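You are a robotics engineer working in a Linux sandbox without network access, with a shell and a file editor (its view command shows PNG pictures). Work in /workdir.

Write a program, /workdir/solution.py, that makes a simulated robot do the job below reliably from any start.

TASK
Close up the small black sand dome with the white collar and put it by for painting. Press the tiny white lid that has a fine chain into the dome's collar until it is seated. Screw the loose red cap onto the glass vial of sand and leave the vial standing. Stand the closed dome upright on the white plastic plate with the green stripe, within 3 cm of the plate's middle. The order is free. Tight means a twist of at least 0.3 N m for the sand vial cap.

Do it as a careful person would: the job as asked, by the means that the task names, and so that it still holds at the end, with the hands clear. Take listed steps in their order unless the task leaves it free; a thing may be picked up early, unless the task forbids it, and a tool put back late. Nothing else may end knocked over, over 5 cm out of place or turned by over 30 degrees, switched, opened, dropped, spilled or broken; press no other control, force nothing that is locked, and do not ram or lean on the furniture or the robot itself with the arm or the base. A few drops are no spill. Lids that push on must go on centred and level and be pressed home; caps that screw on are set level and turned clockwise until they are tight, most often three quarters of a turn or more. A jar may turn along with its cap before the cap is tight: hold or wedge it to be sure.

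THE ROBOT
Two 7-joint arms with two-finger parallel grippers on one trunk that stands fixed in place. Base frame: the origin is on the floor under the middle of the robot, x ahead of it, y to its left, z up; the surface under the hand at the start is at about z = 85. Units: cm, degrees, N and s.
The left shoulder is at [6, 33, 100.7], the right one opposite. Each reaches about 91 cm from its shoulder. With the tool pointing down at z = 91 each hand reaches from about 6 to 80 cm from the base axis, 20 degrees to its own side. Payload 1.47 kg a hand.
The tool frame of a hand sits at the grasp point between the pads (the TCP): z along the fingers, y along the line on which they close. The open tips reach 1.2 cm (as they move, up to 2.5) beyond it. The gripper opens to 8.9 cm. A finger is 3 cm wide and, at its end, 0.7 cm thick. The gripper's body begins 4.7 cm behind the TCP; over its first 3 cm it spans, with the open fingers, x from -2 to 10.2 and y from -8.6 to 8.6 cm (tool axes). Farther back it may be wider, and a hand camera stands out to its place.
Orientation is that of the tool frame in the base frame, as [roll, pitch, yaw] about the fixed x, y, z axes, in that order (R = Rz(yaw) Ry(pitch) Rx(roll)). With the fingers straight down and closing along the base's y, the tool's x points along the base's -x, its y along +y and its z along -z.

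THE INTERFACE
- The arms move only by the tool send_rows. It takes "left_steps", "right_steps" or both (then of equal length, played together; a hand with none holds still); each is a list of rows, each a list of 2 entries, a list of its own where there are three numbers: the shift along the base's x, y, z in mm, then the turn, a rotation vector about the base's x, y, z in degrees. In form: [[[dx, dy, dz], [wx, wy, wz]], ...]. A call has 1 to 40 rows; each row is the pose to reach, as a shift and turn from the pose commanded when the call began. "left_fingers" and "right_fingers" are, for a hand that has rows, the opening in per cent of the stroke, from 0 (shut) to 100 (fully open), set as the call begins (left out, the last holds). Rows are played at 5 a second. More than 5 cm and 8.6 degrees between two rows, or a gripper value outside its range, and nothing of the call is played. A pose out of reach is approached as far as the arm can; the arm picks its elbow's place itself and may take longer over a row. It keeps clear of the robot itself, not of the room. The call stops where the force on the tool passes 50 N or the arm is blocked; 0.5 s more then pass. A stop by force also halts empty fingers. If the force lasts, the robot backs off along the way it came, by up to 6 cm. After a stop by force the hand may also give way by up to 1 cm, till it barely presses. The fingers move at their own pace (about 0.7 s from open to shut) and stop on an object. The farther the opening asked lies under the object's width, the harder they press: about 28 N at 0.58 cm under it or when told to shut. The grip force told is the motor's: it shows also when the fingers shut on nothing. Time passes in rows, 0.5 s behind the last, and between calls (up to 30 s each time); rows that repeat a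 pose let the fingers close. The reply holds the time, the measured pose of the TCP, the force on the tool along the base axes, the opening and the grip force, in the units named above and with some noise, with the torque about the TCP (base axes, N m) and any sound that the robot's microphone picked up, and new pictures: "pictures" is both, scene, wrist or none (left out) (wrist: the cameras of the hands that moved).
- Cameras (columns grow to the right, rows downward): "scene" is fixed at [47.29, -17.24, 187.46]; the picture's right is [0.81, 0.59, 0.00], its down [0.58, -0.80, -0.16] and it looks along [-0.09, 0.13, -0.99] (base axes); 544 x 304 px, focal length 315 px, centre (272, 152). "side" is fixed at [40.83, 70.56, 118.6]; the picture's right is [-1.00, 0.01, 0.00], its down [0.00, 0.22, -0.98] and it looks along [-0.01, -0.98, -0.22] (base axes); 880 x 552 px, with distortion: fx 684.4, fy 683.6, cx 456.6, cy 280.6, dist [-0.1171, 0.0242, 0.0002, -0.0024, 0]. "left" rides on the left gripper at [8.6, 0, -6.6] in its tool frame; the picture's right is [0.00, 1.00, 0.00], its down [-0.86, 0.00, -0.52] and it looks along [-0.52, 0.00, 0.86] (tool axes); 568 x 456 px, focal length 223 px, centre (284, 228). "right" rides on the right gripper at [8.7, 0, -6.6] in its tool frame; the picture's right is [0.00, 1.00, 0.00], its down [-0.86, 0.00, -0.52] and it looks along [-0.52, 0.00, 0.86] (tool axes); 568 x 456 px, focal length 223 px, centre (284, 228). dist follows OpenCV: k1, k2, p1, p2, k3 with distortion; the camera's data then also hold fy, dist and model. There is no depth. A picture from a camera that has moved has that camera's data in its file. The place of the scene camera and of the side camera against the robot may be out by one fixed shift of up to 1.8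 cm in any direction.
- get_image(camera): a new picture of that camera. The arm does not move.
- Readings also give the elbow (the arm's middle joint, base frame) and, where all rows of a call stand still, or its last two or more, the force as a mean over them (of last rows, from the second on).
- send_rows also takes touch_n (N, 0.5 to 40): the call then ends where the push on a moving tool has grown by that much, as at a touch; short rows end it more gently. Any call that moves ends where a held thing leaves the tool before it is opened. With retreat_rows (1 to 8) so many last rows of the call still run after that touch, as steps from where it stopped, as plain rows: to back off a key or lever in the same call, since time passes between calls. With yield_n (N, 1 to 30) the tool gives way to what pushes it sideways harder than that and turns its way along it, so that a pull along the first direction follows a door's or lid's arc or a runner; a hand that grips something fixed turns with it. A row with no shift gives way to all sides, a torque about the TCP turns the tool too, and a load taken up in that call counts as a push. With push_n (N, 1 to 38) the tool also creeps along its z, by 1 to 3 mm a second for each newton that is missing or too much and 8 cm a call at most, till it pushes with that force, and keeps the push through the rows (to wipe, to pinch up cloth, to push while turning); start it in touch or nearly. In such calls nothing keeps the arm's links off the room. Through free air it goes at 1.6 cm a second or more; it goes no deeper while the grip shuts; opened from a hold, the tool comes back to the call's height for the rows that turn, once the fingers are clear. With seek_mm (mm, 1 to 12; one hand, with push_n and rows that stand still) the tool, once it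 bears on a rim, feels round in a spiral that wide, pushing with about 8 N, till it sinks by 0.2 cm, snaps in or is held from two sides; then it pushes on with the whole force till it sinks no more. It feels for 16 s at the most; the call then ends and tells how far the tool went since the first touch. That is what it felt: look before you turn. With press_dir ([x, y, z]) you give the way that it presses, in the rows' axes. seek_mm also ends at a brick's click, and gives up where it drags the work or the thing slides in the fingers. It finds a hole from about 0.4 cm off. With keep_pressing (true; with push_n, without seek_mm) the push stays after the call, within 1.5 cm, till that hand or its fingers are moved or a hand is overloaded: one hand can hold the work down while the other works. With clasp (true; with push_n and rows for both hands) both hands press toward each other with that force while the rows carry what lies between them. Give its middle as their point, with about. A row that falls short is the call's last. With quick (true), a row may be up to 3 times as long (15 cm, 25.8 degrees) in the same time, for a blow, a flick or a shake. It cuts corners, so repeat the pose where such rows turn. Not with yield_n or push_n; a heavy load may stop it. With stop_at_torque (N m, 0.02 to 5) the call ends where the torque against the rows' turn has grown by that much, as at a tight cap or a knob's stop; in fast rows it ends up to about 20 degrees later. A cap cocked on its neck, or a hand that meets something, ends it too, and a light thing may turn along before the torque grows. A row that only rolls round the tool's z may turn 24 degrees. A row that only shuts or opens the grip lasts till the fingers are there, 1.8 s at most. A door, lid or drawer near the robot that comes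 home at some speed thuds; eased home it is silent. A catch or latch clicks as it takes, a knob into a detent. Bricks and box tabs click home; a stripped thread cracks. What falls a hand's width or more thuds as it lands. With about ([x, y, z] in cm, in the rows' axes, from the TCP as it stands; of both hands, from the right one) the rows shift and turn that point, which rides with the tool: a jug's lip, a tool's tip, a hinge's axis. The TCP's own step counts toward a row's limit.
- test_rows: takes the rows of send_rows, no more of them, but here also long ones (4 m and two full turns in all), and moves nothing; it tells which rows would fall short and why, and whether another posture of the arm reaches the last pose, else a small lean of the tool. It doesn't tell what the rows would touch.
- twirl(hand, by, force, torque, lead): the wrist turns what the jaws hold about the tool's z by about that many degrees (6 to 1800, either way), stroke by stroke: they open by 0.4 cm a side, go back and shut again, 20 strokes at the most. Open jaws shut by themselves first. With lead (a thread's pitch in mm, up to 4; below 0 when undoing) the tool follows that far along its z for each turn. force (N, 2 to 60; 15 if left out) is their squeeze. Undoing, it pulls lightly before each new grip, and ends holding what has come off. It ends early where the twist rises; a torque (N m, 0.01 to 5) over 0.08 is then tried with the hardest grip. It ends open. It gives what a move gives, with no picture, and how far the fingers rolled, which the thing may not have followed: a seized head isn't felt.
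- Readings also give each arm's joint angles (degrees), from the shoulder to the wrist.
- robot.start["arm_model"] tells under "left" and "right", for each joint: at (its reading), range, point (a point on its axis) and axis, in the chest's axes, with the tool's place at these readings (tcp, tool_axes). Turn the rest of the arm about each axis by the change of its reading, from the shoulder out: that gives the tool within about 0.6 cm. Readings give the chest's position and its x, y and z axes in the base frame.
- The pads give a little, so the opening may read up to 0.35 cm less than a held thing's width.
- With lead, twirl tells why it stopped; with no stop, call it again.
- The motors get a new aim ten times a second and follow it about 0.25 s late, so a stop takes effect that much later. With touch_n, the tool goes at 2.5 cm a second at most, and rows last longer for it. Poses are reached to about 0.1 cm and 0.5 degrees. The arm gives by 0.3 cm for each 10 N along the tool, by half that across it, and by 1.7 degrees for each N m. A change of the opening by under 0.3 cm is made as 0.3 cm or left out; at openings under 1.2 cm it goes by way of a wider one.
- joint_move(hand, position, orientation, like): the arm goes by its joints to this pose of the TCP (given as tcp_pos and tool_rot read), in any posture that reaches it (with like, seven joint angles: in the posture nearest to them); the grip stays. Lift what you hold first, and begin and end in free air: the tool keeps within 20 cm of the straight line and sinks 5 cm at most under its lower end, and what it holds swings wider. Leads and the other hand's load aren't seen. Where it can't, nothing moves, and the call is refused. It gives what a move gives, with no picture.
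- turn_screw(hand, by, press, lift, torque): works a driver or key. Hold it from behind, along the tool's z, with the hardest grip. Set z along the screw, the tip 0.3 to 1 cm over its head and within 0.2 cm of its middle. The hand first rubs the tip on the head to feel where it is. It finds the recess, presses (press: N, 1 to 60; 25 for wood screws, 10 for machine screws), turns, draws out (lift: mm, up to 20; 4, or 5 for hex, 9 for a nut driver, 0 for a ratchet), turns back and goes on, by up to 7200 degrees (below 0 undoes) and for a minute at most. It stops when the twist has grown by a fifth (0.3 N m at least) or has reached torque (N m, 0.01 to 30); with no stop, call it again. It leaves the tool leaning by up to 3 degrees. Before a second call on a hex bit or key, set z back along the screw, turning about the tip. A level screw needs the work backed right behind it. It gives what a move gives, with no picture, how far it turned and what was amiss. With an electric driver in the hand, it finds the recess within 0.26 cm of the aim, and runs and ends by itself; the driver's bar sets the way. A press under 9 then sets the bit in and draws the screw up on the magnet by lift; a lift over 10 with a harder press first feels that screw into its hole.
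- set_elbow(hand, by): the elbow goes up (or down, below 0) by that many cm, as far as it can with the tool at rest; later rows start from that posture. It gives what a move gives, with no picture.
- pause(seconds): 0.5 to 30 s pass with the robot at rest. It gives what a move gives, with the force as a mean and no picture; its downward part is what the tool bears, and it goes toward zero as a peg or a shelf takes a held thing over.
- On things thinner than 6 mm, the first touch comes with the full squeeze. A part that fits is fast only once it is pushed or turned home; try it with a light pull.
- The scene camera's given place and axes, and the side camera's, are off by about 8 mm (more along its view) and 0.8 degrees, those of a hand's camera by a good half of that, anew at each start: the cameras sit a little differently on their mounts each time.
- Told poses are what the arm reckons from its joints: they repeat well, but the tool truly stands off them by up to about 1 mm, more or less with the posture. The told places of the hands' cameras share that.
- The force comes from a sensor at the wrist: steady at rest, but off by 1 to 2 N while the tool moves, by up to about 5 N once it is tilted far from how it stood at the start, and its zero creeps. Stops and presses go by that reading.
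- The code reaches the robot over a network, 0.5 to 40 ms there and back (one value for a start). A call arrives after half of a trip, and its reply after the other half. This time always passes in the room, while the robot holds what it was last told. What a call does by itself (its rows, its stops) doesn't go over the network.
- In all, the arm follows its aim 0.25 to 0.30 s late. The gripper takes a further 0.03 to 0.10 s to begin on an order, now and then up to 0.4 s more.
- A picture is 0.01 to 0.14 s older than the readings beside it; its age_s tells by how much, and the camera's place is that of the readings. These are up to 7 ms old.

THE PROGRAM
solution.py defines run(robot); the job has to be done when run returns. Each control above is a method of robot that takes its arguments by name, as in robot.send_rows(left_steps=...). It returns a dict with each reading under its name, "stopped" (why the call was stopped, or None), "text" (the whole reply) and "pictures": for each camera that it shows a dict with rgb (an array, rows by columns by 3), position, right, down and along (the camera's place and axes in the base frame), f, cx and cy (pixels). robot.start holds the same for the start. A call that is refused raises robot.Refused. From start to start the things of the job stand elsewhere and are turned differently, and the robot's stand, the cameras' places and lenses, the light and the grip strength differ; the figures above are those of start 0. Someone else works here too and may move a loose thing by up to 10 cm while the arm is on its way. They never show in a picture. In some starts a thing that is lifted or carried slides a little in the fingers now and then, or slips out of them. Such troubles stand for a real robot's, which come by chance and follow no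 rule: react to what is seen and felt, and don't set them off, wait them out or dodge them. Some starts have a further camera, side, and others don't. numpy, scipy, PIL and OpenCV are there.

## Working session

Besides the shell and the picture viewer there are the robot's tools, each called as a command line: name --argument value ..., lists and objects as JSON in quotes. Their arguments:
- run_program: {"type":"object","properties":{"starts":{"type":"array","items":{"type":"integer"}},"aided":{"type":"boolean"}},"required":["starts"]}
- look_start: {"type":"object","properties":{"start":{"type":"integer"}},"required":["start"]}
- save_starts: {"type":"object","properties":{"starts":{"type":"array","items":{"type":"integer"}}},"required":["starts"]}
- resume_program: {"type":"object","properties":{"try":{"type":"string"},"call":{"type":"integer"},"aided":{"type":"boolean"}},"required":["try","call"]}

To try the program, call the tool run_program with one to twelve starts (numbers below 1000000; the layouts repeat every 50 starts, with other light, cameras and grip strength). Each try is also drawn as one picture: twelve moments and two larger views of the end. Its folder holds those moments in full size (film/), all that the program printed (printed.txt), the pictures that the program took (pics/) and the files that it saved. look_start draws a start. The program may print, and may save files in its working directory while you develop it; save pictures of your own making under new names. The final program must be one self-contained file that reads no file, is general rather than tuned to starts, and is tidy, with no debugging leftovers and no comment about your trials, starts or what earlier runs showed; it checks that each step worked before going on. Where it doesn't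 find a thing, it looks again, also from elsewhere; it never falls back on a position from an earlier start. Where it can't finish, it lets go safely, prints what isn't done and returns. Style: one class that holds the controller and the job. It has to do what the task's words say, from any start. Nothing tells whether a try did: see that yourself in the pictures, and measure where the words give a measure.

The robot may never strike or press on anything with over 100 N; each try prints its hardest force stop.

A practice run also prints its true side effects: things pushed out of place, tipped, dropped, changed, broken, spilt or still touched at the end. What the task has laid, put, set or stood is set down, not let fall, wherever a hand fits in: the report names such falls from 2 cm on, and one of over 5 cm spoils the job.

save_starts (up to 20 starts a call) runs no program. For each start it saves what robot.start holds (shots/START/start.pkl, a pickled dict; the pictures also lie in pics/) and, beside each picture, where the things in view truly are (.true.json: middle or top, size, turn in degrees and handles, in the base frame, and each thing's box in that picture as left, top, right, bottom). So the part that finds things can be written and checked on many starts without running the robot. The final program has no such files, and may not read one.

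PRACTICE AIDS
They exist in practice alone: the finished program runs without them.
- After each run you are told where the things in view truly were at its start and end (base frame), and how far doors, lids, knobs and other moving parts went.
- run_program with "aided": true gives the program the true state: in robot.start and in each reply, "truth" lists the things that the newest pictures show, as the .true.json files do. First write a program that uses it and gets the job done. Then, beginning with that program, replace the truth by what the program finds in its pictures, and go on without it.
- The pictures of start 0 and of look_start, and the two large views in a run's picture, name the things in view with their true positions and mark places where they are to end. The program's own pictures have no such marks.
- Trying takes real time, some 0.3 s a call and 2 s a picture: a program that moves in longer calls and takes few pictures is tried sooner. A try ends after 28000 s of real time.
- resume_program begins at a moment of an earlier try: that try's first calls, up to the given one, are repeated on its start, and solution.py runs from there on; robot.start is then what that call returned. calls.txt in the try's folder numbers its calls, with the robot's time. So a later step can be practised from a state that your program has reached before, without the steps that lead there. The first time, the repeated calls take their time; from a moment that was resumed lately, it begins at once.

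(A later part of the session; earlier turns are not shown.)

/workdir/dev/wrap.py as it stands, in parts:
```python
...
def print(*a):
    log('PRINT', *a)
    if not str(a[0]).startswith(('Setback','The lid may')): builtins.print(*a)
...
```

View /workdir/runs/097_start42/film.png

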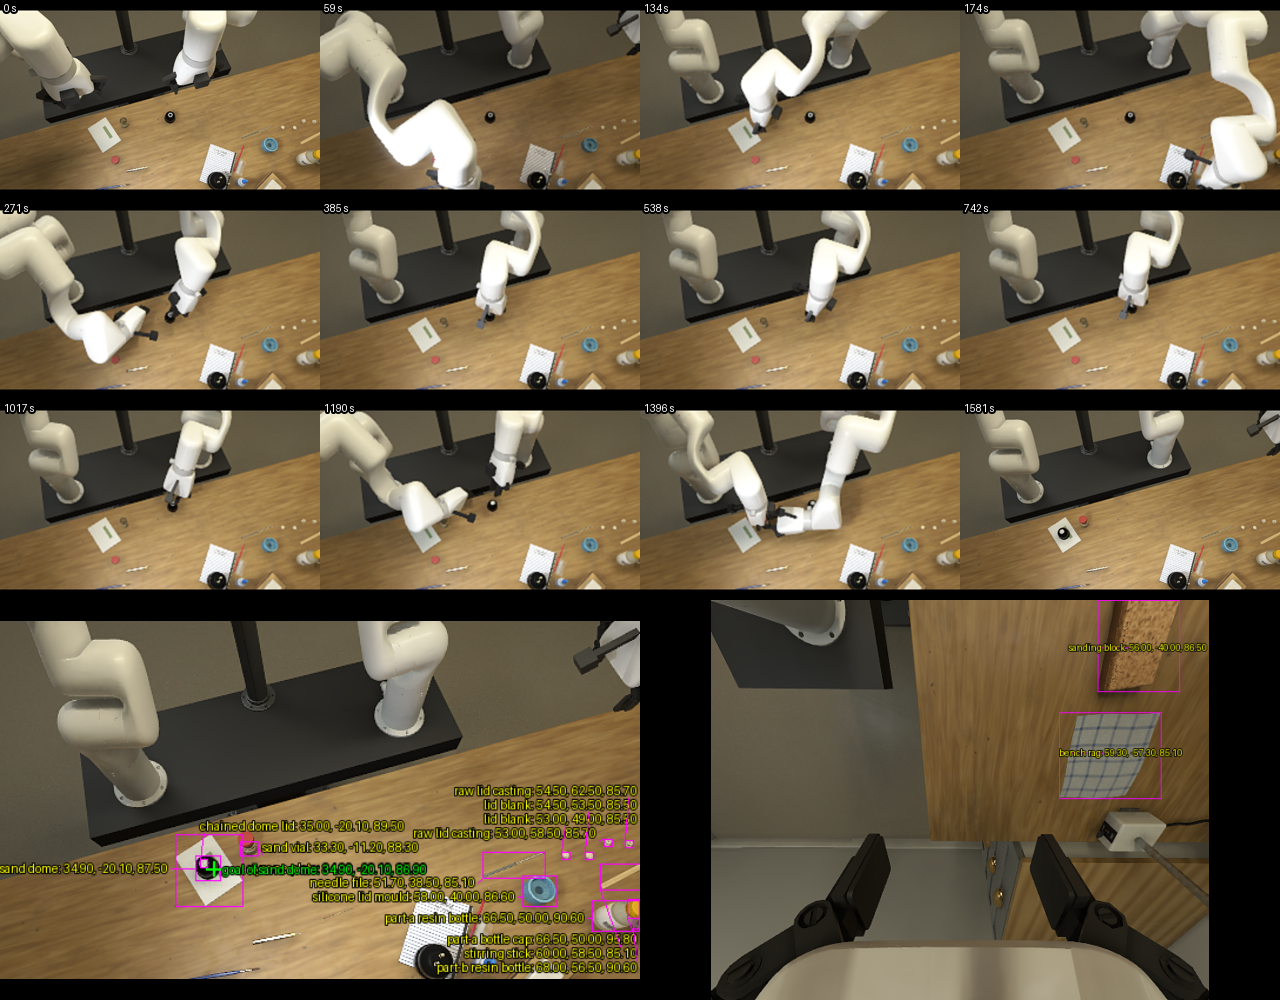

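View /workdir/runs/098_start49/film.png

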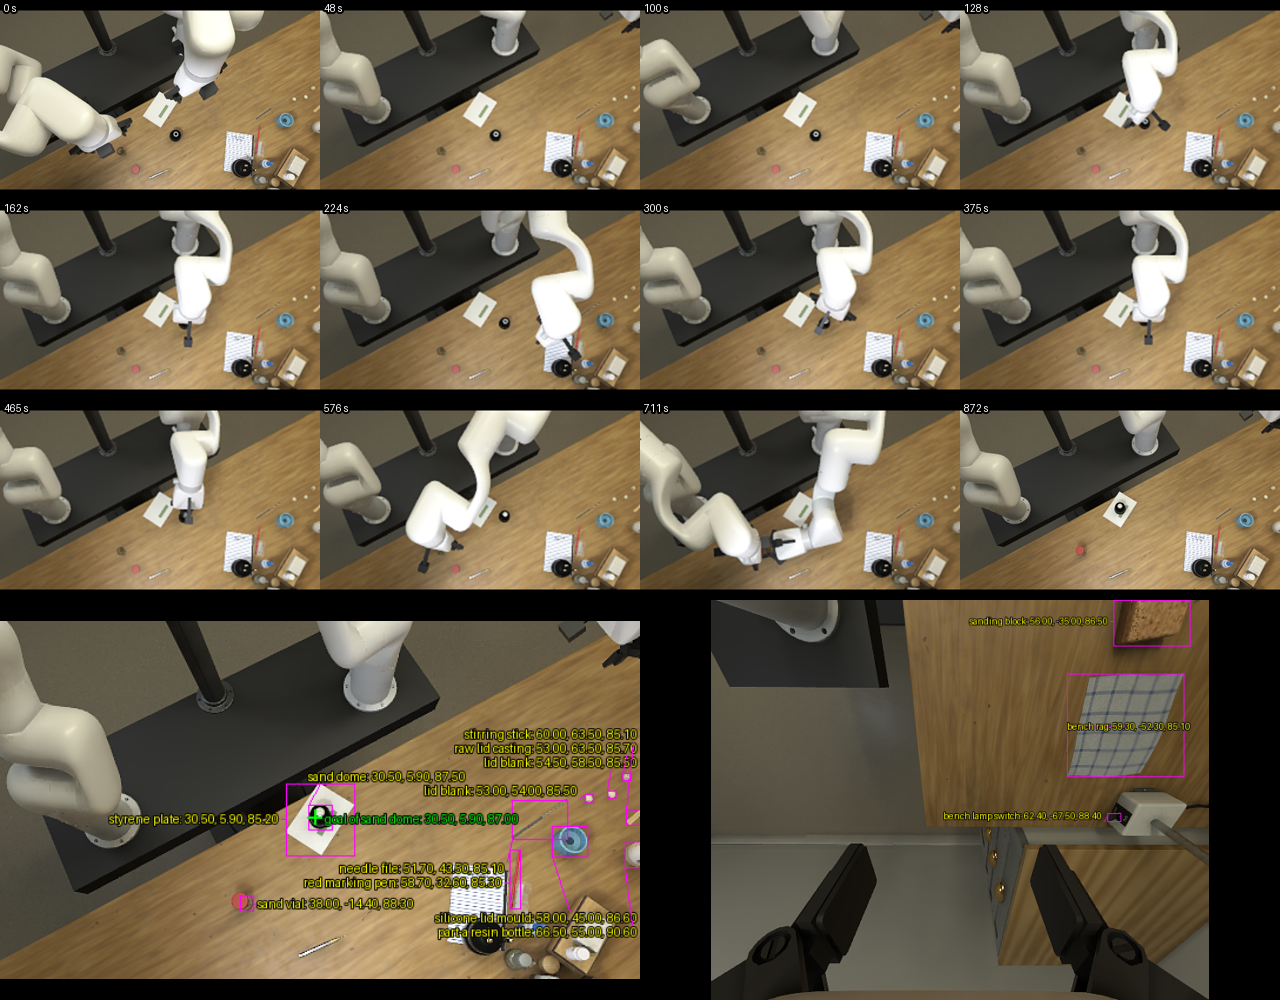

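```bash
cd /workdir; md5sum solution.py runs/098_start4*/solution.py runs/097_start42/solution.py; ls runs/097_start42/film; ls runs/097_start42/pics | tail -12; for d in runs/097_start* runs/098_start*; do echo "== $d"; cat $d/printed.txt; done
```

```text
2ec1656463a9661335bd2fec19cd25ae  solution.py
2ec1656463a9661335bd2fec19cd25ae  runs/098_start46/solution.py
2ec1656463a9661335bd2fec19cd25ae  runs/098_start47/solution.py
2ec1656463a9661335bd2fec19cd25ae  runs/098_start48/solution.py
2ec1656463a9661335bd2fec19cd25ae  runs/098_start49/solution.py
2ec1656463a9661335bd2fec19cd25ae  runs/097_start42/solution.py
00_0s.png
01_59s.png
02_134s.png
03_174s.png
04_271s.png
05_385s.png
06_538s.png
07_742s.png
08_1017s.png
09_1190s.png
10_1396s.png
11_1581s.png
726_right.json
726_right.png
728_right.json
728_right.png
731_right.json
731_right.png
733_right.json
733_right.png
735_right.json
735_right.png
737_right.json
737_right.png
== runs/097_start38
The lid snapped in and stands 0.63 cm over the collar.
The cap holds against a twist of 0.39 N m.
The dome stands 0.1 cm from the plate's middle.
All done.
== runs/097_start39
The lid snapped in and stands 0.66 cm over the collar.
The cap holds against a twist of 0.38 N m.
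The dome stands 0.0 cm from the plate's middle.
All done.
== runs/097_start40
The lid snapped in and stands 0.62 cm over the collar.
The cap holds against a twist of 0.38 N m.
The dome stands 0.1 cm from the plate's middle.
All done.
== runs/097_start41
The lid snapped in and stands 0.66 cm over the collar.
The cap holds against a twist of 0.38 N m.
The dome stands 0.1 cm from the plate's middle.
All done.
== runs/097_start42
Setback: the dome is not where it was
The lid snapped in and stands 0.66 cm over the collar.
The cap holds against a twist of 0.38 N m.
The dome stands 0.0 cm from the plate's middle.
All done.
== runs/097_start43
The lid snapped in and stands 0.65 cm over the collar.
The cap holds against a twist of 0.39 N m.
The dome stands 0.4 cm from the plate's middle.
All done.
== runs/097_start44
The lid snapped in and stands 0.67 cm over the collar.
The cap holds against a twist of 0.39 N m.
The dome stands 0.0 cm from the plate's middle.
All done.
== runs/097_start45
Setback: the dome is not where it was
The lid snapped in and stands 0.67 cm over the collar.
The cap holds against a twist of 0.39 N m.
The dome stands 0.2 cm from the plate's middle.
All done.
== runs/098_start46
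The lid snapped in and stands 0.64 cm over the collar.
The cap holds against a twist of 0.41 N m.
The dome stands 0.2 cm from the plate's middle.
All done.
== runs/098_start47
The lid snapped in and stands 0.65 cm over the collar.
The cap holds against a twist of 0.40 N m.
The dome stands 0.1 cm from the plate's middle.
All done.
== runs/098_start48
The lid snapped in and stands 0.68 cm over the collar.
The cap holds against a twist of 0.40 N m.
The dome stands 0.0 cm from the plate's middle.
All done.
== runs/098_start49
Setback: the dome is not where it was
The lid snapped in and stands 0.64 cm over the collar.
The cap holds against a twist of 0.39 N m.
The dome stands 0.2 cm from the plate's middle.
All done.
```

```bash
cd /workdir; head -5 runs/097_start42/calls.txt | cut -c1-250; echo ...; grep -n -i -E "push_n|seek|twirl" runs/097_start42/calls.txt | cut -c1-220 | head -60; echo; for d in runs/097_start* runs/098_start*; do echo "$d push:$(grep -c push_n $d/calls.txt) pics:$(ls $d/pics/*.png | wc -l) last: $(ls $d/pics/*.png | tail -6 | xargs -n1 basename | tr '\n' ' ')"; done
```

```text
1 4.0 s send_rows
2 5.5 s set_elbow
3 7.9 s send_rows
4 8.0 s get_image
5 11.2 s send_rows
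...

runs/097_start38 push:0 pics:85 last: 306_right.png 308_right.png 310_right.png 312_right.png 314_right.png 316_right.png 
runs/097_start39 push:0 pics:88 last: 344_right.png 347_right.png 351_right.png 354_right.png 357_right.png 360_right.png 
runs/097_start40 push:0 pics:85 last: 335_right.png 338_right.png 341_right.png 344_right.png 347_right.png 351_right.png 
runs/097_start41 push:0 pics:109 last: 425_right.png 427_right.png 429_right.png 431_right.png 433_right.png 435_right.png 
runs/097_start42 push:0 pics:158 last: 726_right.png 728_right.png 731_right.png 733_right.png 735_right.png 737_right.png 
runs/097_start43 push:0 pics:102 last: 351_right.png 353_right.png 355_right.png 357_right.png 359_right.png 361_right.png 
runs/097_start44 push:0 pics:97 last: 423_right.png 426_right.png 428_right.png 430_right.png 432_right.png 434_right.png 
runs/097_start45 push:0 pics:98 last: 386_right.png 388_right.png 390_right.png 392_right.png 394_right.png 397_right.png 
runs/098_start46 push:0 pics:97 last: 368_right.png 370_right.png 372_right.png 374_right.png 377_right.png 379_right.png 
runs/098_start47 push:0 pics:88 last: 331_right.png 333_right.png 336_right.png 338_right.png 340_right.png 343_right.png 
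runs/098_start48 push:0 pics:98 last: 346_right.png 348_right.png 351_right.png 353_right.png 355_right.png 358_right.png 
runs/098_start49 push:0 pics:98 last: 402_right.png 404_right.png 406_right.png 408_right.png 410_right.png 412_right.png 
```

```bash
cd /workdir; ls src; wc -l src/*; cat src/9_run.py
```

```text
0_head.py
1_arms.py
2_eyes.py
3_relief.py
3b_room.py
4_find.py
5_fit.py
6_locate.py
6b_pick.py
7_lid.py
8_vial.py
9_run.py
  112 src/0_head.py
  122 src/1_arms.py
  112 src/2_eyes.py
   56 src/3_relief.py
  102 src/3b_room.py
   82 src/4_find.py
   53 src/5_fit.py
  131 src/6_locate.py
  148 src/6b_pick.py
  286 src/7_lid.py
  114 src/8_vial.py
   54 src/9_run.py
 1372 total
    # ---- the whole job ----

    def recover(self):
        """Free both hands: set down what can be carried, and let go of the rest where it is."""
        self.misses, self.chosen = self.misses + self.chosen, []
        for hand in ("right", "left"):
            held = self.held[hand]
            self.aim_here(hand)
            if held and held.free and self.holds(hand, held.name):
                held.free = False
                self.shift(hand, 1.5 * UP, step=0.4)
            else:
                with contextlib.suppress(self.Setback):
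                    self.let_go(hand)
                self.unwind(hand)
        for hand in SIDE:
            if self.held[hand]:
                self.park(OTHER[hand])
                self.lay(hand, self.free_spots(hand, self.aim[hand][0]))
        self.upset = False

    def insist(self, step, rounds):
        """Repeat a step, with a recovery after each setback, till it reports that its work is done."""
        self.vain_searches = 0
        for _ in range(rounds):
            try:
                if self.upset:
                    self.recover()
                if step():
                    return True
            except (self.Setback, self.robot.Refused, LookupError, ValueError, cv2.error) as trouble:
                print(f"Setback: {trouble}")
                self.upset = True
            if self.vain_searches > 2:
                break
        return False

    def stand_clear(self):
        for hand in SIDE:
            self.park(hand)
        return True

    def run(self):
        self.insist(self.take_stock, 3)
        steps = [(self.close_dome, "the dome is not closed"), (self.cap_vial, "the vial's cap is not tight"),
                 (self.put_dome_by, "the dome does not stand on the plate")]
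        undone = [complaint for step, complaint in steps if not self.insist(step, 20)]
        self.insist(self.stand_clear, 3)
        print("Not done: " + "; ".join(undone) + "." if undone else "All done.")


def run(robot):
    Job(robot).run()
```

```bash
cd /workdir; cat src/7_lid.py
```

```text
    # ---- the lid ----

    @staticmethod
    def upright(axis, yaw):
        """The tool's angles that stand this axis of its frame upright."""
        lean, roll = np.degrees([-np.arcsin(axis[0]), np.arctan2(axis[1], abs(axis[2]))])
        return np.array([yaw, np.clip(lean, -62, 45), roll])

    def watch_posts(self, collar):
        """Two poses from which the right camera sees the collar from the side, with their cost."""
        posts, total = [], 0
        for wanted in (-105, -55):
            options = []
            for bearing, slope in itertools.product(range(-125, -19, 5), (60, 52, 44, 30)):
                angles = np.array([bearing - 90, 0, 5 - slope])
                place = collar + UP + 13 * heading(bearing, slope) - attitude(angles) @ [8.6, 0, -6.6]
                if all(35 <= abs(angles[0] - other[0]) <= 60 for _, other in posts):
                    options.append((place, angles, (60 - slope) / 4 + abs(bearing - wanted) / 30))
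            place, angles, cost = self.choose("right", 0, options)
            if place is None:
                return [], cost
            posts, total = posts + [(place, angles)], total + cost
        return posts, total

    def dome_hindrance(self):
        """The cost of working on the dome where it stands."""
        collar = np.append(self.places["dome"][:2], self.table + 4.35)
        self.map_room(("dome",))
        cost = self.choose("left", 2.5, [(collar + 2.7 * UP, np.array([LID_YAW, 0, 0]), 0)])[2]
        self.map_room()
        far, near = 1.5 - self.ease("left", collar, 12), 31 - collar[0]
        wound = LID_YAW - self.inward("left", collar) - 155
        return cost + self.watch_posts(collar)[1] / 2 + np.maximum([far, near, wound], 0) @ [10, 3, 3]

    def watch(self, posts, earlier=()):
        """Pictures from the posts and from the left hand, with the cameras' places shifted as for earlier ones."""
        order, views = sorted(range(2), key=lambda k: abs(posts[k][1][0] - self.aim["right"][1][0])), {}
        for k in order:
            if np.linalg.norm(self.aim["right"][0] - posts[k][0]) > 0.1:
                self.travel("right", *posts[k], 0)
            views[k] = self.look("right")
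        views = [views[0], views[1], self.look("left")]
        for view in views:
            view.free = self.free_pixels(view, 1)
        for view, before in zip(views, earlier):
            view.drift = before.drift
        return views

    def align(self, views, collar):
        """Shift the cameras' places till the views agree on the collar. Returns where that is."""
        found, _ = self.find_collar(views[:2], collar, 0.6)
        if np.linalg.norm((found - collar)[:2]) > 0.55:
            collar = np.append(found[:2], collar[2])
        for view in views:
            found, merit = self.find_collar([view], collar)
            if merit > 0.35:
                view.drift = collar - found
            elif view.hand == "right":
                raise self.Setback("the dome is not where it was")
        return collar

    def find_held_lid(self, views):
        """Correct where the lid is in the fingers by what the views show."""
        held, (place, axes) = self.held["left"], self.pose("left")
        lid, _ = self.climb(self.judge(views, LID, None), self.carried("left", held),
                            np.array([0.15, 0.15, 0.15, 120, 8]), [0.1, 0.1, 0.1, 0, 0])
        held.spot, held.axis = (lid[:3] - place) @ axes, heading(lid[3], lid[4]) @ axes

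    def bar_judge(self, views):
        """A function that tells, for each view, how well thin lines in it fit poses of the bar at the chain's end."""
        images = [cv2.GaussianBlur(np.dstack([view.log, np.float32(view.free)]), (0, 0), 0.7) for view in views]
        marks = np.linspace(-1.4, 1.4, 28)
        weights = np.select([abs(marks) < 0.15, abs(marks) < 1.05], [0, 1], -0.6)

        def merits(poses):
            points, found = poses[:, None, :3] + heading(poses[:, 3], poses[:, 4])[:, None] * marks[:, None], []
            for view, image in zip(views, images):
                pixels = self.project(view, points)
                span = pixels[:, -1:] - pixels[:, :1] + 1e-6
                on, *beside = (self.sample(image, pixels + unit(span)[..., ::-1] * [far, -far]) for far in (0, 3, -3))
                ridge = np.linalg.norm(on[..., :3] - np.array(beside)[..., :3], axis=3).min(0)
                strength = (ridge / (ridge + 0.15) - 0.35) * on[..., 3]
                found.append(strength @ weights * np.linalg.norm(span[:, 0], axis=1) / 900)
            return np.array(found)

        return merits

    def find_bar(self, views, guess):
        """The middle of the hanging bar, and the way to its lower end."""
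        merits, spread = self.bar_judge(views), np.array([0.18, 0.18, 0.18, 15, 20])
        found = [self.climb(merits, np.append(guess, [bearing, 105]), spread, [0.2, 0.2, 0.2, 0, 0])
                 for bearing in range(0, 360, 30)]
        bar, _ = max(found, key=lambda fitted: fitted[1])
        along = heading(bar[3], bar[4])
        return bar[:3], along * -np.sign(along[2])

    def find_collar(self, views, collar, doubt=0.17):
        spread = np.array([doubt, doubt, 0.15])
        found, merit = self.climb(self.judge(views, COLLAR, "white"), np.append(collar, [0, 0]),
                                  np.append(spread, [0, 0]), np.append(0.004 / spread ** 2, [0, 0]))
        return found[:3], merit

    def tug(self, over, collar):
        """Raise the lid bit by bit. Returns whether the chain stirs the dome, which shows that the bar is inside."""
        seen = []
        for height in (-1.2, *np.arange(-0.7, 0.6, 0.15)):
            self.move("left", over + height * UP, step=0.1, hold=3)
            view = self.look("right")
            seen.append(self.project(view, self.find_collar([view], collar)[0]))
            if np.linalg.norm(seen[-1] - seen[0]) > 2.5:
                self.move("left", over - 1.2 * UP, step=0.08, hold=5)
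                return True
        return False

    def thread_lid(self, collar):
        """Let the bar down through the collar, lower end first, and stand the lid on the collar's rim."""
        held, (posts, _) = self.held["left"], self.watch_posts(collar)
        if not posts:
            raise self.Setback("the right hand finds no place to watch the collar from")
        angles = self.upright(held.axis, LID_YAW)
        over = collar + CHAIN * UP - attitude(angles) @ held.spot
        if held.free:
            self.travel("left", over + 2.2 * UP, angles)
        else:
            self.shift("left", 0.9 * UP, step=0.2)
            for yaw in (self.aim["left"][1][0], LID_YAW):
                self.move("left", collar + (CHAIN - 1.2) * UP, [yaw, *angles[1:]], step=0.2, turn=5, spot=held.spot)
            views = self.watch(posts)
            collar = self.align(views, collar)
            self.threaded = self.threaded or self.tug(over, collar)
        paths = iter(THREADING[:1] * 2 + THREADING[1:] + THREADING)
        while not self.threaded:
            held.free, path = True, next(paths, None)
            if path is None:
                raise self.Setback("the bar does not go through the collar")
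            self.move("left", over + 1.8 * UP, step=0.3, hold=25)
            views = self.watch(posts)
            collar = self.align(views, collar)
            bar, low = self.find_bar(views, self.aim["left"][0] + attitude(angles) @ held.spot - CHAIN * UP)
            over, way = self.aim["left"][0] + collar - bar, [np.concatenate(self.aim["left"])]
            for along, height, step in path:
                way.extend(self.line(way[-1], np.append(over + along * low * [1, 1, 0] + height * UP, angles), step))
            held.free = False
            self.follow("left", np.array(way[1:]), hold=15)
            self.threaded = self.tug(over, collar)
        self.stand_lid(self.watch(posts, views), collar)

    def stand_lid(self, views, collar):
        """Stand the lid on the collar, too far off its middle to tip in, and toward where the fingers hang lowest."""
        collar, _ = self.find_collar(views, collar)
        self.find_held_lid(views)
        held = self.held["left"]
        angles = self.upright(held.axis, LID_YAW)
        place = collar + PLUG * UP - attitude(angles) @ held.spot
        aside = 0.48 * unit(0.04 * heading(next(self.sides)) - attitude(angles)[:, 2] * [1, 1, 0])
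        self.move("left", place + aside / 2 + 0.7 * UP, angles, step=0.2, turn=3)
        self.move("left", place + aside + 0.25 * UP, step=0.08)
        self.move("left", place + aside - 0.4 * UP, step=0.05, touch_n=2)
        self.let_go("left")

    def lid_on_dome(self, collar, covered):
        """The lid's pose, if the last close views show it on the collar or hanging from it."""
        if covered:
            rests, found = [(0.35, PLUG, 0)], []
        elif "lid" in self.places and np.linalg.norm(self.places["lid"][:2] - collar[:2]) < 6:
            rests, found = [(1.5, 0.2, 70), (2.3, -0.9, 120)], [(None, 0.25)]
        else:
            return None
        merits = self.judge(self.views, LID, "white")
        for (out, height, tilt), bearing in itertools.product(rests, range(0, 360, 60)):
            lid, merit = self.climb(merits, np.append(collar + out * heading(bearing) + height * UP, [bearing, tilt]),
                                    np.array([0.15, 0.15, 0.1, 30, 8 * (out > 1)]) * (1 + out), [0.02, 0.02, 0.2, 0, 0])
            if covered or heading(lid[3])[:2] @ (lid[:2] - collar[:2]) * np.sign(lid[4]) > 0.9:
                found.append((lid, merit))
        return max(found, key=lambda fitted: fitted[1])[0]

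    def guide(self, edge, angles, origin):
        """Lead the lid's edge, a spot of the tool frame, into the collar. Returns whether it met nothing hard."""
        pushes = []
        for along, height, tilt, most in ENTRY:
            place = origin + along * heading(angles[0]) + height * UP
            self.move("left", place, angles - [0, tilt, 0], step=0.04, turn=1.5, spot=edge, hold=3)
            pushes.append(self.state["left_contact_force"][2])
            if pushes[-1] > pushes[0] + most:
                return False
        return True

    def sight(self, collar, angles):
        """Raise the lid over the collar. Returns where that is, as one picture shows it beside the lid."""
        held, aside, spread = self.held["left"], heading(angles[0] + 90), np.array([0.25, 0.25, 0, 0, 0])
        self.shift("left", 0.6 * UP, step=0.2)
        self.move("left", collar + (CHAIN - 1.2) * UP, angles, step=0.2, turn=3, spot=held.spot, hold=3)
        view, lid = self.look("left"), self.carried("left", held)
        view.free[:] = 1
        bore, ring = self.judge([view], BORE, None), self.judge([view], COLLAR, "white")
        hole, _ = self.climb(lambda poses: bore(poses) + ring(poses), np.append(collar, [0, 0]), spread, 0.05)
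        seen, _ = self.climb(self.judge([view], LID[1:], None), lid, spread, 0.1)
        return hole[:3] - aside * np.clip((seen - lid)[:3] @ aside, -0.12, 0.12)

    def centre_lid(self, collar, lid):
        """Take the lid from the rim, dip its edge into the collar, and level it while that draws the dome along."""
        self.pick("left", "lid", lid, under="dome")
        place, angles = self.aim["left"]
        edge = (np.append(lid[:2], collar[2]) + LID[0, 1] * heading(angles[0]) - place) @ attitude(angles) * [1, 0, 1]
        for aside in (0, 0.08, -0.08, 0, 0.15, -0.15):
            collar = self.sight(collar, angles)
            if self.guide(edge, angles, collar + aside * heading(angles[0] + 90)):
                self.let_go("left")
                return
        self.thread_lid(collar)

    def push_down(self, collar, force):
        """Come down on the dome with the shut fingers. Returns how high over the collar their tips came to rest."""
        level, angles = collar + tip_reach(0) * UP, np.array([self.inward("left", collar), 0, 0])
        self.travel("left", level + 2.6 * UP, angles, 0)
        touched = self.move("left", level + 1.6 * UP, step=0.4, touch_n=4, hold=3)
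        if touched or not self.move("left", level - (0.6 + force / 25) * UP, step=0.08, touch_n=force):
            raise self.Setback("the dome is not where it was")
        height = self.pose("left")[0][2] - level[2]
        self.shift("left", 2.6 * UP, step=0.8)
        return height

    def feel_collar(self, collar):
        """Touch the open collar, and correct by that the heights that the pictures give."""
        error = np.clip(self.push_down(collar, 2), -0.5, 0.5)
        self.table, self.rim = self.table + error, collar[2] + error
        for hand in SIDE:
            self.fit_mount(hand, self.matches[hand])
        if abs(error) > 0.3:
            raise self.Setback("the collar is not as high as it looked")
        return collar + error * UP

    def press_lid(self, collar):
        """Press the lid till it snaps in, unless it is cocked, and feel whether it stands as low as a seated one."""
        for force in (12, 20, 30):
            if self.push_down(collar, force) > 1 or "snap" in self.sound:
                break
        height, snapped = self.push_down(collar, 2), "snap" in self.sound
        self.seated = 0.5 < height < 0.85 + 0.1 * snapped and (snapped or self.tried[-2:] == ["press"] * 2)
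        if self.seated:
            print(f"The lid {'snapped in and ' * snapped}stands {height:.2f} cm over the collar.")

    def close_dome(self):
        """One round of closing the dome, begun with a look at how far that has got. Returns whether it is closed."""
        collar = self.locate("left", "dome")[:3]
        covered = self.shows(collar, "white")
        if covered and self.seated:
            return True
        if covered and self.rim:
            collar = np.append(collar[:2], self.rim)
        lid = self.lid_on_dome(collar, covered)
        if lid is None:
            self.locate("left", "vial")
        if self.dome_hindrance() > HINDRANCE:
            self.make_way(self.dome_hindrance, dome=[])
        elif lid is None:
            collar = self.feel_collar(collar)
            self.take("left", "lid")
            self.threaded, self.tried = False, []
            self.thread_lid(collar)
        elif not (covered and self.threaded):
            self.pick("left", "lid", lid, under="dome")
            self.thread_lid(collar)
        elif np.linalg.norm(lid[:2] - collar[:2]) > 0.17 and self.tried[-3:] != ["centre"] * 3:
            self.tried.append("centre")
            self.centre_lid(collar, lid)
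        elif self.tried[-1:] == ["press"] and (lid[2] > collar[2] + 0.46 or self.tried[-2:] == ["press"] * 2):
            self.tried.append("lift")
            self.pick("left", "lid", np.append(lid[:2], [collar[2] + 0.55, 0, 0]), "dome", [50 + next(self.sides) / 2])
            self.thread_lid(collar)
        else:
            self.tried.append("press")
            self.press_lid(collar)
        return False

    def put_dome_by(self):
        """One round of standing the dome on the plate. Returns whether it stands there."""
        plate, dome = self.locate("right", "plate"), self.locate("right", "dome")
        off = np.linalg.norm(dome[:2] - plate[:2])
        if off < 1.5:
            print(f"The dome stands {off:.1f} cm from the plate's middle.")
            return True
        self.locate("right", "vial")
        self.carry("dome", [(plate, 0)])
        return False
```

```bash
cd /workdir; cat src/8_vial.py; sed -n 1,112p src/0_head.py; cat > /tmp/endsheet.py <<'E'
import glob, json, cv2, numpy as np
tiles=[]
for d in sorted(glob.glob('runs/097_start*')+glob.glob('runs/098_start*'), key=lambda s:s[-2:]):
    ps=sorted(glob.glob(d+'/pics/*.png'))
    im=cv2.imread(ps[-1]); 
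    h,w=im.shape[:2]
    t=cv2.resize(im[h//2-130:h//2+110, w//2-150:w//2+150],(400,320),interpolation=cv2.INTER_CUBIC)
    cv2.putText(t,d[-7:]+' '+ps[-1].split('/')[-1],(5,18),0,0.55,(0,255,255),2)
    tiles.append(t)
cv2.imwrite('/tmp/endsheet.png',np.vstack([np.hstack(tiles[i:i+4]) for i in range(0,12,4)]))
E
python3 /tmp/endsheet.py
```

```text
    # ---- the vial ----

    def side_grasp(self, vial):
        """How the left hand can hold the vial from the side and leave the right wrist room to turn, with the cost."""
        options = []
        for yaw in np.arange(203 - self.inward("right", vial), self.inward("left", vial) - 25, 3):
            angles = np.array([yaw, -75, 0])
            place = vial[:3] + 3.6 * UP - 1.6 * attitude(angles)[:, 2]
            cramped = max(0, self.spare_reach("left", place + 6 * heading(yaw), angles) - 33)
            options.append((place, angles, (140 - yaw) / 30 + cramped / 2 + 20 * max(0, -self.ease("right", vial, 12))))
        self.map_room(("vial", "cap"))
        grasp = self.choose("left", 4.5, options, way=None)
        self.map_room()
        return grasp

    def hold_vial(self, vial, place, angles):
        self.travel("left", place + 6 * heading(angles[0]), angles, 4.5)
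        self.confirm("left", "vial", vial)
        if self.move("left", place, step=0.4, touch_n=6):
            raise self.Setback("something is in the way of the vial")
        self.fingers("left", 3.2)
        self.fingers("left", 0)
        if not self.holds("left", "vial"):
            raise self.Setback("the fingers missed the vial")

    def set_cap(self, vial, angles):
        """Feel for the vial's rim with the held cap, then for its neck, and leave the cap on the thread."""
        place = vial[:3] + 7.15 * UP - attitude(angles) @ self.held["right"].spot
        self.travel("right", place + 2 * UP + 0.6 * attitude(angles)[:, 1], angles)
        if not self.shift("right", -3 * UP, step=0.08, touch_n=2):
            raise self.Setback("the cap did not meet the vial")
        if not self.feel_in("right", np.append(place[:2], self.pose("right")[0][2]), 0.2):
            raise self.Setback("the cap does not go over the vial's neck")
        self.held["right"].free = False
        self.shift("right", -UP, step=0.08, touch_n=3)
        self.let_go("right")

    def examine_cap(self, vial, yaws):
        """The pose of the cap on the vial, as the right camera sees it."""
        views = []
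        for yaw in yaws:
            self.move("right", vial[:3] + 12 * UP, np.array([yaw, 0, 0]), gap=6)
            views.append(self.look("right"))
        merits = self.judge(views, CAP, "red")
        found = [self.climb(merits, np.append(vial[:3] + 6.7 * UP, [bearing, 0]), np.array([0.2, 0.2, 0.2, 30, 5]))
                 for bearing in (0, 60, 120)]
        cap, merit = max(found, key=lambda fitted: fitted[1])
        if merit < 0.25:
            raise self.Setback("the cap is not on the vial")
        return cap

    def tighten(self, cap, first, last):
        """Turn the cap clockwise in strokes between two yaws, and in small steps once it is snug, till it is tight."""
        thing, snug = THINGS["cap"], False
        place = cap[:3] + (tip_reach(thing.width) - thing.depth) * UP
        self.move("right", place + 2 * UP, np.array([first, 0, 0]), gap=3.8)
        if self.move("right", place, step=0.2, touch_n=3):
            raise self.Setback("something is in the way of the cap")
        for _ in range(int(480 / (first - last)) + 1):
            slack = self.state["right_ft_torque"][2]
            self.fingers("right", 0)
            if not self.holds("right", "cap"):
                raise self.Setback("the fingers missed the cap")
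            if not snug:
                end = place - PITCH * (first - last) / 360 * UP
                snug = self.move("right", end, np.array([last, 0, 0]), turn=4, stop_at_torque=0.15)
            if snug:
                for step in range(int((self.aim["right"][1][0] - last + 3) / 1.4)):
                    self.move("right", angles=self.aim["right"][1] - [1.4, 0, 0], hold=2)
                    twist = self.state["right_ft_torque"][2] - slack
                    if twist >= TWIST:
                        print(f"The cap holds against a twist of {twist:.2f} N m.")
                        return
                    if step > 4 and twist < 0.12:
                        snug = False
                        break
            place = place - PITCH * (first - self.aim["right"][1][0]) / 360 * UP
            self.fingers("right", 3.8)
            self.move("right", place, np.array([first, 0, 0]))
        raise self.Setback("the cap does not get tight")

    def cap_vial(self):
        """One round of capping the vial. Returns whether it stands there with its cap tight."""
        vial = self.locate("left", "vial")
        capped = self.shows(vial[:3] + 7.1 * UP, "red")
        if capped and self.tight:
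            return True
        place, angles, hindrance = self.side_grasp(vial)
        if hindrance > HINDRANCE:
            plate = self.locate("right", "plate")
            self.make_way(lambda: self.side_grasp(self.places["vial"])[2], dome=[(plate, -20)], vial=[])
            return False
        middle = angles[0] - 360
        first, last = middle + 40, max(middle - 40, -150 - self.inward("right", vial))
        level = np.array([(first + last) / 2, 0, 0])
        if not capped:
            self.take("right", "cap")
        self.misses.append((place, angles))
        waiting = vial[:3] - 15 * heading(middle) + 11 * UP
        self.travel("right", np.append(max(waiting[0], 30), waiting[1:]), level)
        self.hold_vial(vial, place, angles)
        if not capped:
            self.set_cap(vial, level)
        cap = self.examine_cap(vial, (last, level[0], first))
        if abs(cap[4]) > 9 or cap[2] > self.table + 7.0:
            self.pick("right", "cap", cap, under="vial", yaws=[level[0]])
            raise self.Setback("the cap does not sit on the thread")
        self.tighten(cap, first, last)
        self.let_go("right")
        self.tight = self.examine_cap(vial, (last, level[0], first))[2] < self.table + 6.7
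        self.park("right")
        self.let_go("left")
        return False

"""Close the sand dome, cap the sand vial and stand the dome on the plate."""
import contextlib
import itertools
from collections import namedtuple
from types import SimpleNamespace

import cv2
import numpy as np
from scipy import ndimage
from scipy.optimize import least_squares
from scipy.spatial.transform import Rotation

UP = np.array([0.0, 0.0, 1.0])
SIDE = {"left": 1, "right": -1}
OTHER = {"left": "right", "right": "left"}
STROKE = 8.89
CELL, RISE = 0.2, 0.4
AREA = (np.array([20.0, -54.0]), np.array([90.0, 58.0]))
# Where the left hand looks over the bench from, as x, y, yaw and lean; the right hand mirrors it.
SURVEY = [(46, 24, 10, 0), (62, 26, 70, -25), (60, 10, 30, 10), (52, 16, 150, -10), (44, 2, 100, -25)]

# Turned shapes as (height along the axis, radius), in cm.
LID = np.array([(-0.66, 0.56), (0.0, 0.74), (0.25, 0.61), (0.39, 0.32)])
COLLAR = np.array([(0.0, 0.95)])
BORE = np.array([(0.0, 0.6)])
BODY = np.array([(-4.25, 2.2), (-2.0, 2.15), (-1.1, 1.8), (-0.4, 1.2)])
CAP = np.array([(-0.55, 1.45), (0.5, 1.45)])
VIAL = np.array([(0.1, 1.38), (5.0, 1.38), (6.6, 1.15)])
PLATE = np.array([12.0, 8.4])

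# lies: the ways a thing may rest, as the shape to fit, its stuff, the height of its origin and its tilt;
# merit: the least fit that is believed; hang: how far it reaches below its origin when carried;
# depth: how far the finger tips go past its origin.
Thing = namedtuple("Thing", "lies merit width height hang depth")
THINGS = {
    "dome": Thing([(COLLAR, "white", 4.35, 0), (COLLAR, "white", 4.75, 0)], 0.12, 4.3, 4.9, 4.35, 3.3),
    "vial": Thing([(VIAL, None, 0, 0), (CAP + [6.6, 0], "red", 0, 0)], 0.095, 2.8, 7.4, 0, -4.0),
    "cap": Thing([(CAP, "red", 0.55, 0), (CAP, "red", 1.45, 90)], 0.12, 2.9, 1.2, 1.5, 0.42),
    "lid": Thing([(LID, "white", -0.55, 76), (LID, "white", -0.35, 145)], 0.12, 1.4, 1.5, 3.7, 0.6),
    "plate": Thing([], 0.3, 0, 0, 0, 0)}
# The height and the yaws of the tool for a close look, where more than a plain one is needed.
SCANS = {"dome": (9.5, (40, 120, 200, 280)), "lid": (12, (40, 105, 170, 235))}
CHAIN = 3.2  # from the lid's flange to the middle of the bar at the chain's end
PLUG = 0.68  # from the lid's flange to its lower face
LID_YAW = 280  # of the left tool while the right camera watches the lid
# Two ways for the bar through the collar: along the bar in half lengths, height, and cm a row.
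THREADING = [[(-0.95, 1, 0.3), (-0.95, 0.1, 0.15), (0.65, 0.1, 0.06), (0, -0.5, 0.08), (0, -2, 0.15)],
             [(-0.75, 1, 0.3), (-0.75, 0.22, 0.15), (0.5, 0.22, 0.05), (0, -0.5, 0.08), (0, -2, 0.15)]]
# The way of the lid's low edge into the collar: ahead of its middle, height, tilt in degrees, and the most push.
ENTRY = [(0.42, 0.5, 20, 0), (0.42, 0.15, 20, 1.5), (0.42, 0.05, 20, 1.5), (0.42, -0.04, 20, 1.5),
         (0.6, -0.12, 20, 3.5), (1.0, -0.17, 20, 3.5), (1.05, -0.19, 10, 3.5), (1.1, -0.21, 0, 2.2), (1.1, -0.27, 0, 3)]
PITCH = 0.4
TWIST = 0.38
HINDRANCE = 10


def unit(v):
    return np.asarray(v, float) / np.linalg.norm(v, axis=-1, keepdims=True)


def heading(yaw, tilt=90.0):
    """The direction with this bearing, so many degrees off the vertical."""
    yaw, tilt = np.radians(np.broadcast_arrays(yaw, tilt))
    return np.stack([np.cos(yaw) * np.sin(tilt), np.sin(yaw) * np.sin(tilt), np.cos(tilt)], axis=-1)


def attitude(angles):
    """Tool axes for (yaw, lean, roll). At zero the fingers point down, with the camera toward the robot."""
    yaw, lean, roll = angles
    return Rotation.from_euler("ZYX", [yaw, -lean, roll], degrees=True).as_matrix() * [-1, 1, -1]


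def tip_reach(gap):
    """How far the finger tips stand beyond the TCP."""
    return np.sqrt(5.5 ** 2 - ((gap - 1.8) / 2) ** 2) - 3


def gripper_boxes(gap):
    """The gripper as boxes (x, y and z ranges) in the tool frame."""
    inner, tip = gap / 2, tip_reach(gap)
    finger = [(-1.5, 1.5, inner, inner + 0.7, tip - 3.8, tip),
              (-0.8, 0.8, inner + 0.7, inner + 1.35, tip - 4.5, tip - 1),
              (-1.4, 1.4, inner + 0.3, inner + 1.8, tip - 6.5, tip - 3.8)]
    finger += [(-0.7, 0.7, inner + 1.5 + 0.9 * k, inner + 2.4 + 0.9 * k, tip - 6.3 - 0.5 * k, tip - 4.9 - 0.5 * k)
               for k in range(4)]
    mirrored = [(x0, x1, -y1, -y0, z0, z1) for x0, x1, y0, y1, z0, z1 in finger]
    body = [(-2.3, 2.3, -5.1, 5.1, -8, -4.6), (-3.7, 3.7, -5, 5, -17, -8),
            (-5.6, -3.3, -1.7, 1.7, -12, -8.3), (7.4, 11, -1.3, 1.3, -10, -5.8), (-4.8, 4.8, -4.8, 4.8, -29, -17)]
    return np.array(finger + mirrored + body).reshape(-1, 3, 2)


class Job:
    class Setback(Exception):
        """A step did not go as planned."""

    def __init__(self, robot):
        self.robot, self.state = robot, robot.start
        self.random = np.random.default_rng(0)
        self.aim = {hand: (None, np.zeros(3)) for hand in SIDE}
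        self.mount = {hand: np.zeros(6) for hand in SIDE}
        self.matches = {hand: [] for hand in SIDE}
        self.overview = {hand: [] for hand in SIDE}
        self.held = {hand: None for hand in SIDE}
        self.table, self.rim, self.fumbles, self.vain_searches = 85.0, None, 0, 0
        self.relief = np.zeros(self.cell(AREA[1]), np.float32)
        self.places, self.views, self.chosen, self.misses, self.tried = {}, [], [], [], []
        self.threaded = self.seated = self.tight = self.upset = False
        self.sound, self.sides = "", itertools.cycle((100, 340, 220))
        self.map_room()
        for hand in SIDE:
            self.aim_here(hand)
```

View /tmp/endsheet.png

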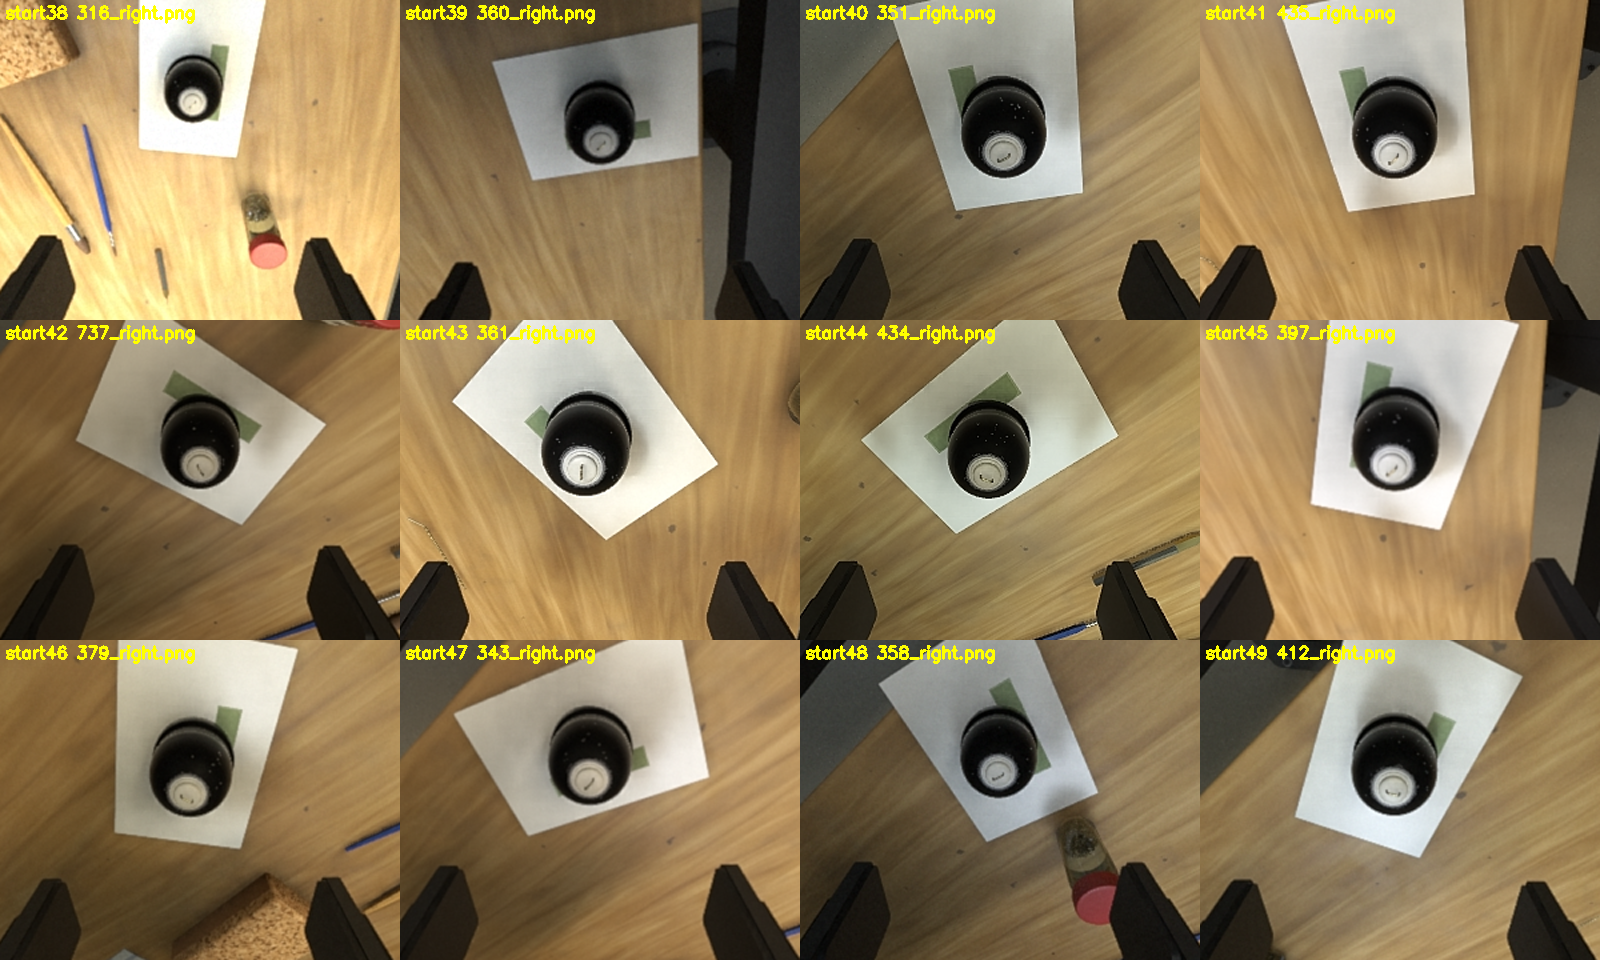

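```bash
cd /workdir; cat > /tmp/endsheet2.py <<'E'
import glob, json, cv2, numpy as np
tiles=[]
for d in sorted(glob.glob('runs/097_start*')+glob.glob('runs/098_start*'), key=lambda s:s[-2:]):
    im=cv2.imread(sorted(glob.glob(d+'/film/*.png'))[-1])
    t=cv2.resize(im,(544,304))
    cv2.putText(t,d[-7:],(5,18),0,0.55,(0,255,255),2)
    tiles.append(t)
cv2.imwrite('/tmp/endsheet2.png',np.vstack([np.hstack(tiles[i:i+3]) for i in range(0,12,3)]))
# start 42: left-hand pictures through the lid phase, cropped about the collar
d='runs/097_start42'
tiles=[]
for p in sorted(glob.glob(d+'/pics/*_left.png')):
    n=int(p.split('/')[-1].split('_')[0])
    if not 120<n<600: continue
    im=cv2.imread(p); h,w=im.shape[:2]
    t=cv2.resize(im[h//2-70:h//2+130, w//2-100:w//2+100],(200,200))
    cv2.putText(t,str(n),(5,18),0,0.55,(0,255,255),2)
    tiles.append(t)
print(len(tiles))
while len(tiles)%9: tiles.append(np.zeros((200,200,3),np.uint8))
cv2.imwrite('/tmp/s42.png',np.vstack([np.hstack(tiles[i:i+9]) for i in range(0,len(tiles),9)]))
E
python3 /tmp/endsheet2.py; cat runs/097_start42/pics/737_right.json | head -40
```

```text
71
{"position": [30.61, -16.37, 101.16], "right": [0.6412, 0.7674, -0.001], "down": [0.6582, -0.5492, 0.515], "along": [0.3947, -0.3308, -0.8572], "f": 222.7, "cx": 284.0, "cy": 228.0, "age_s": 0.04}
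```

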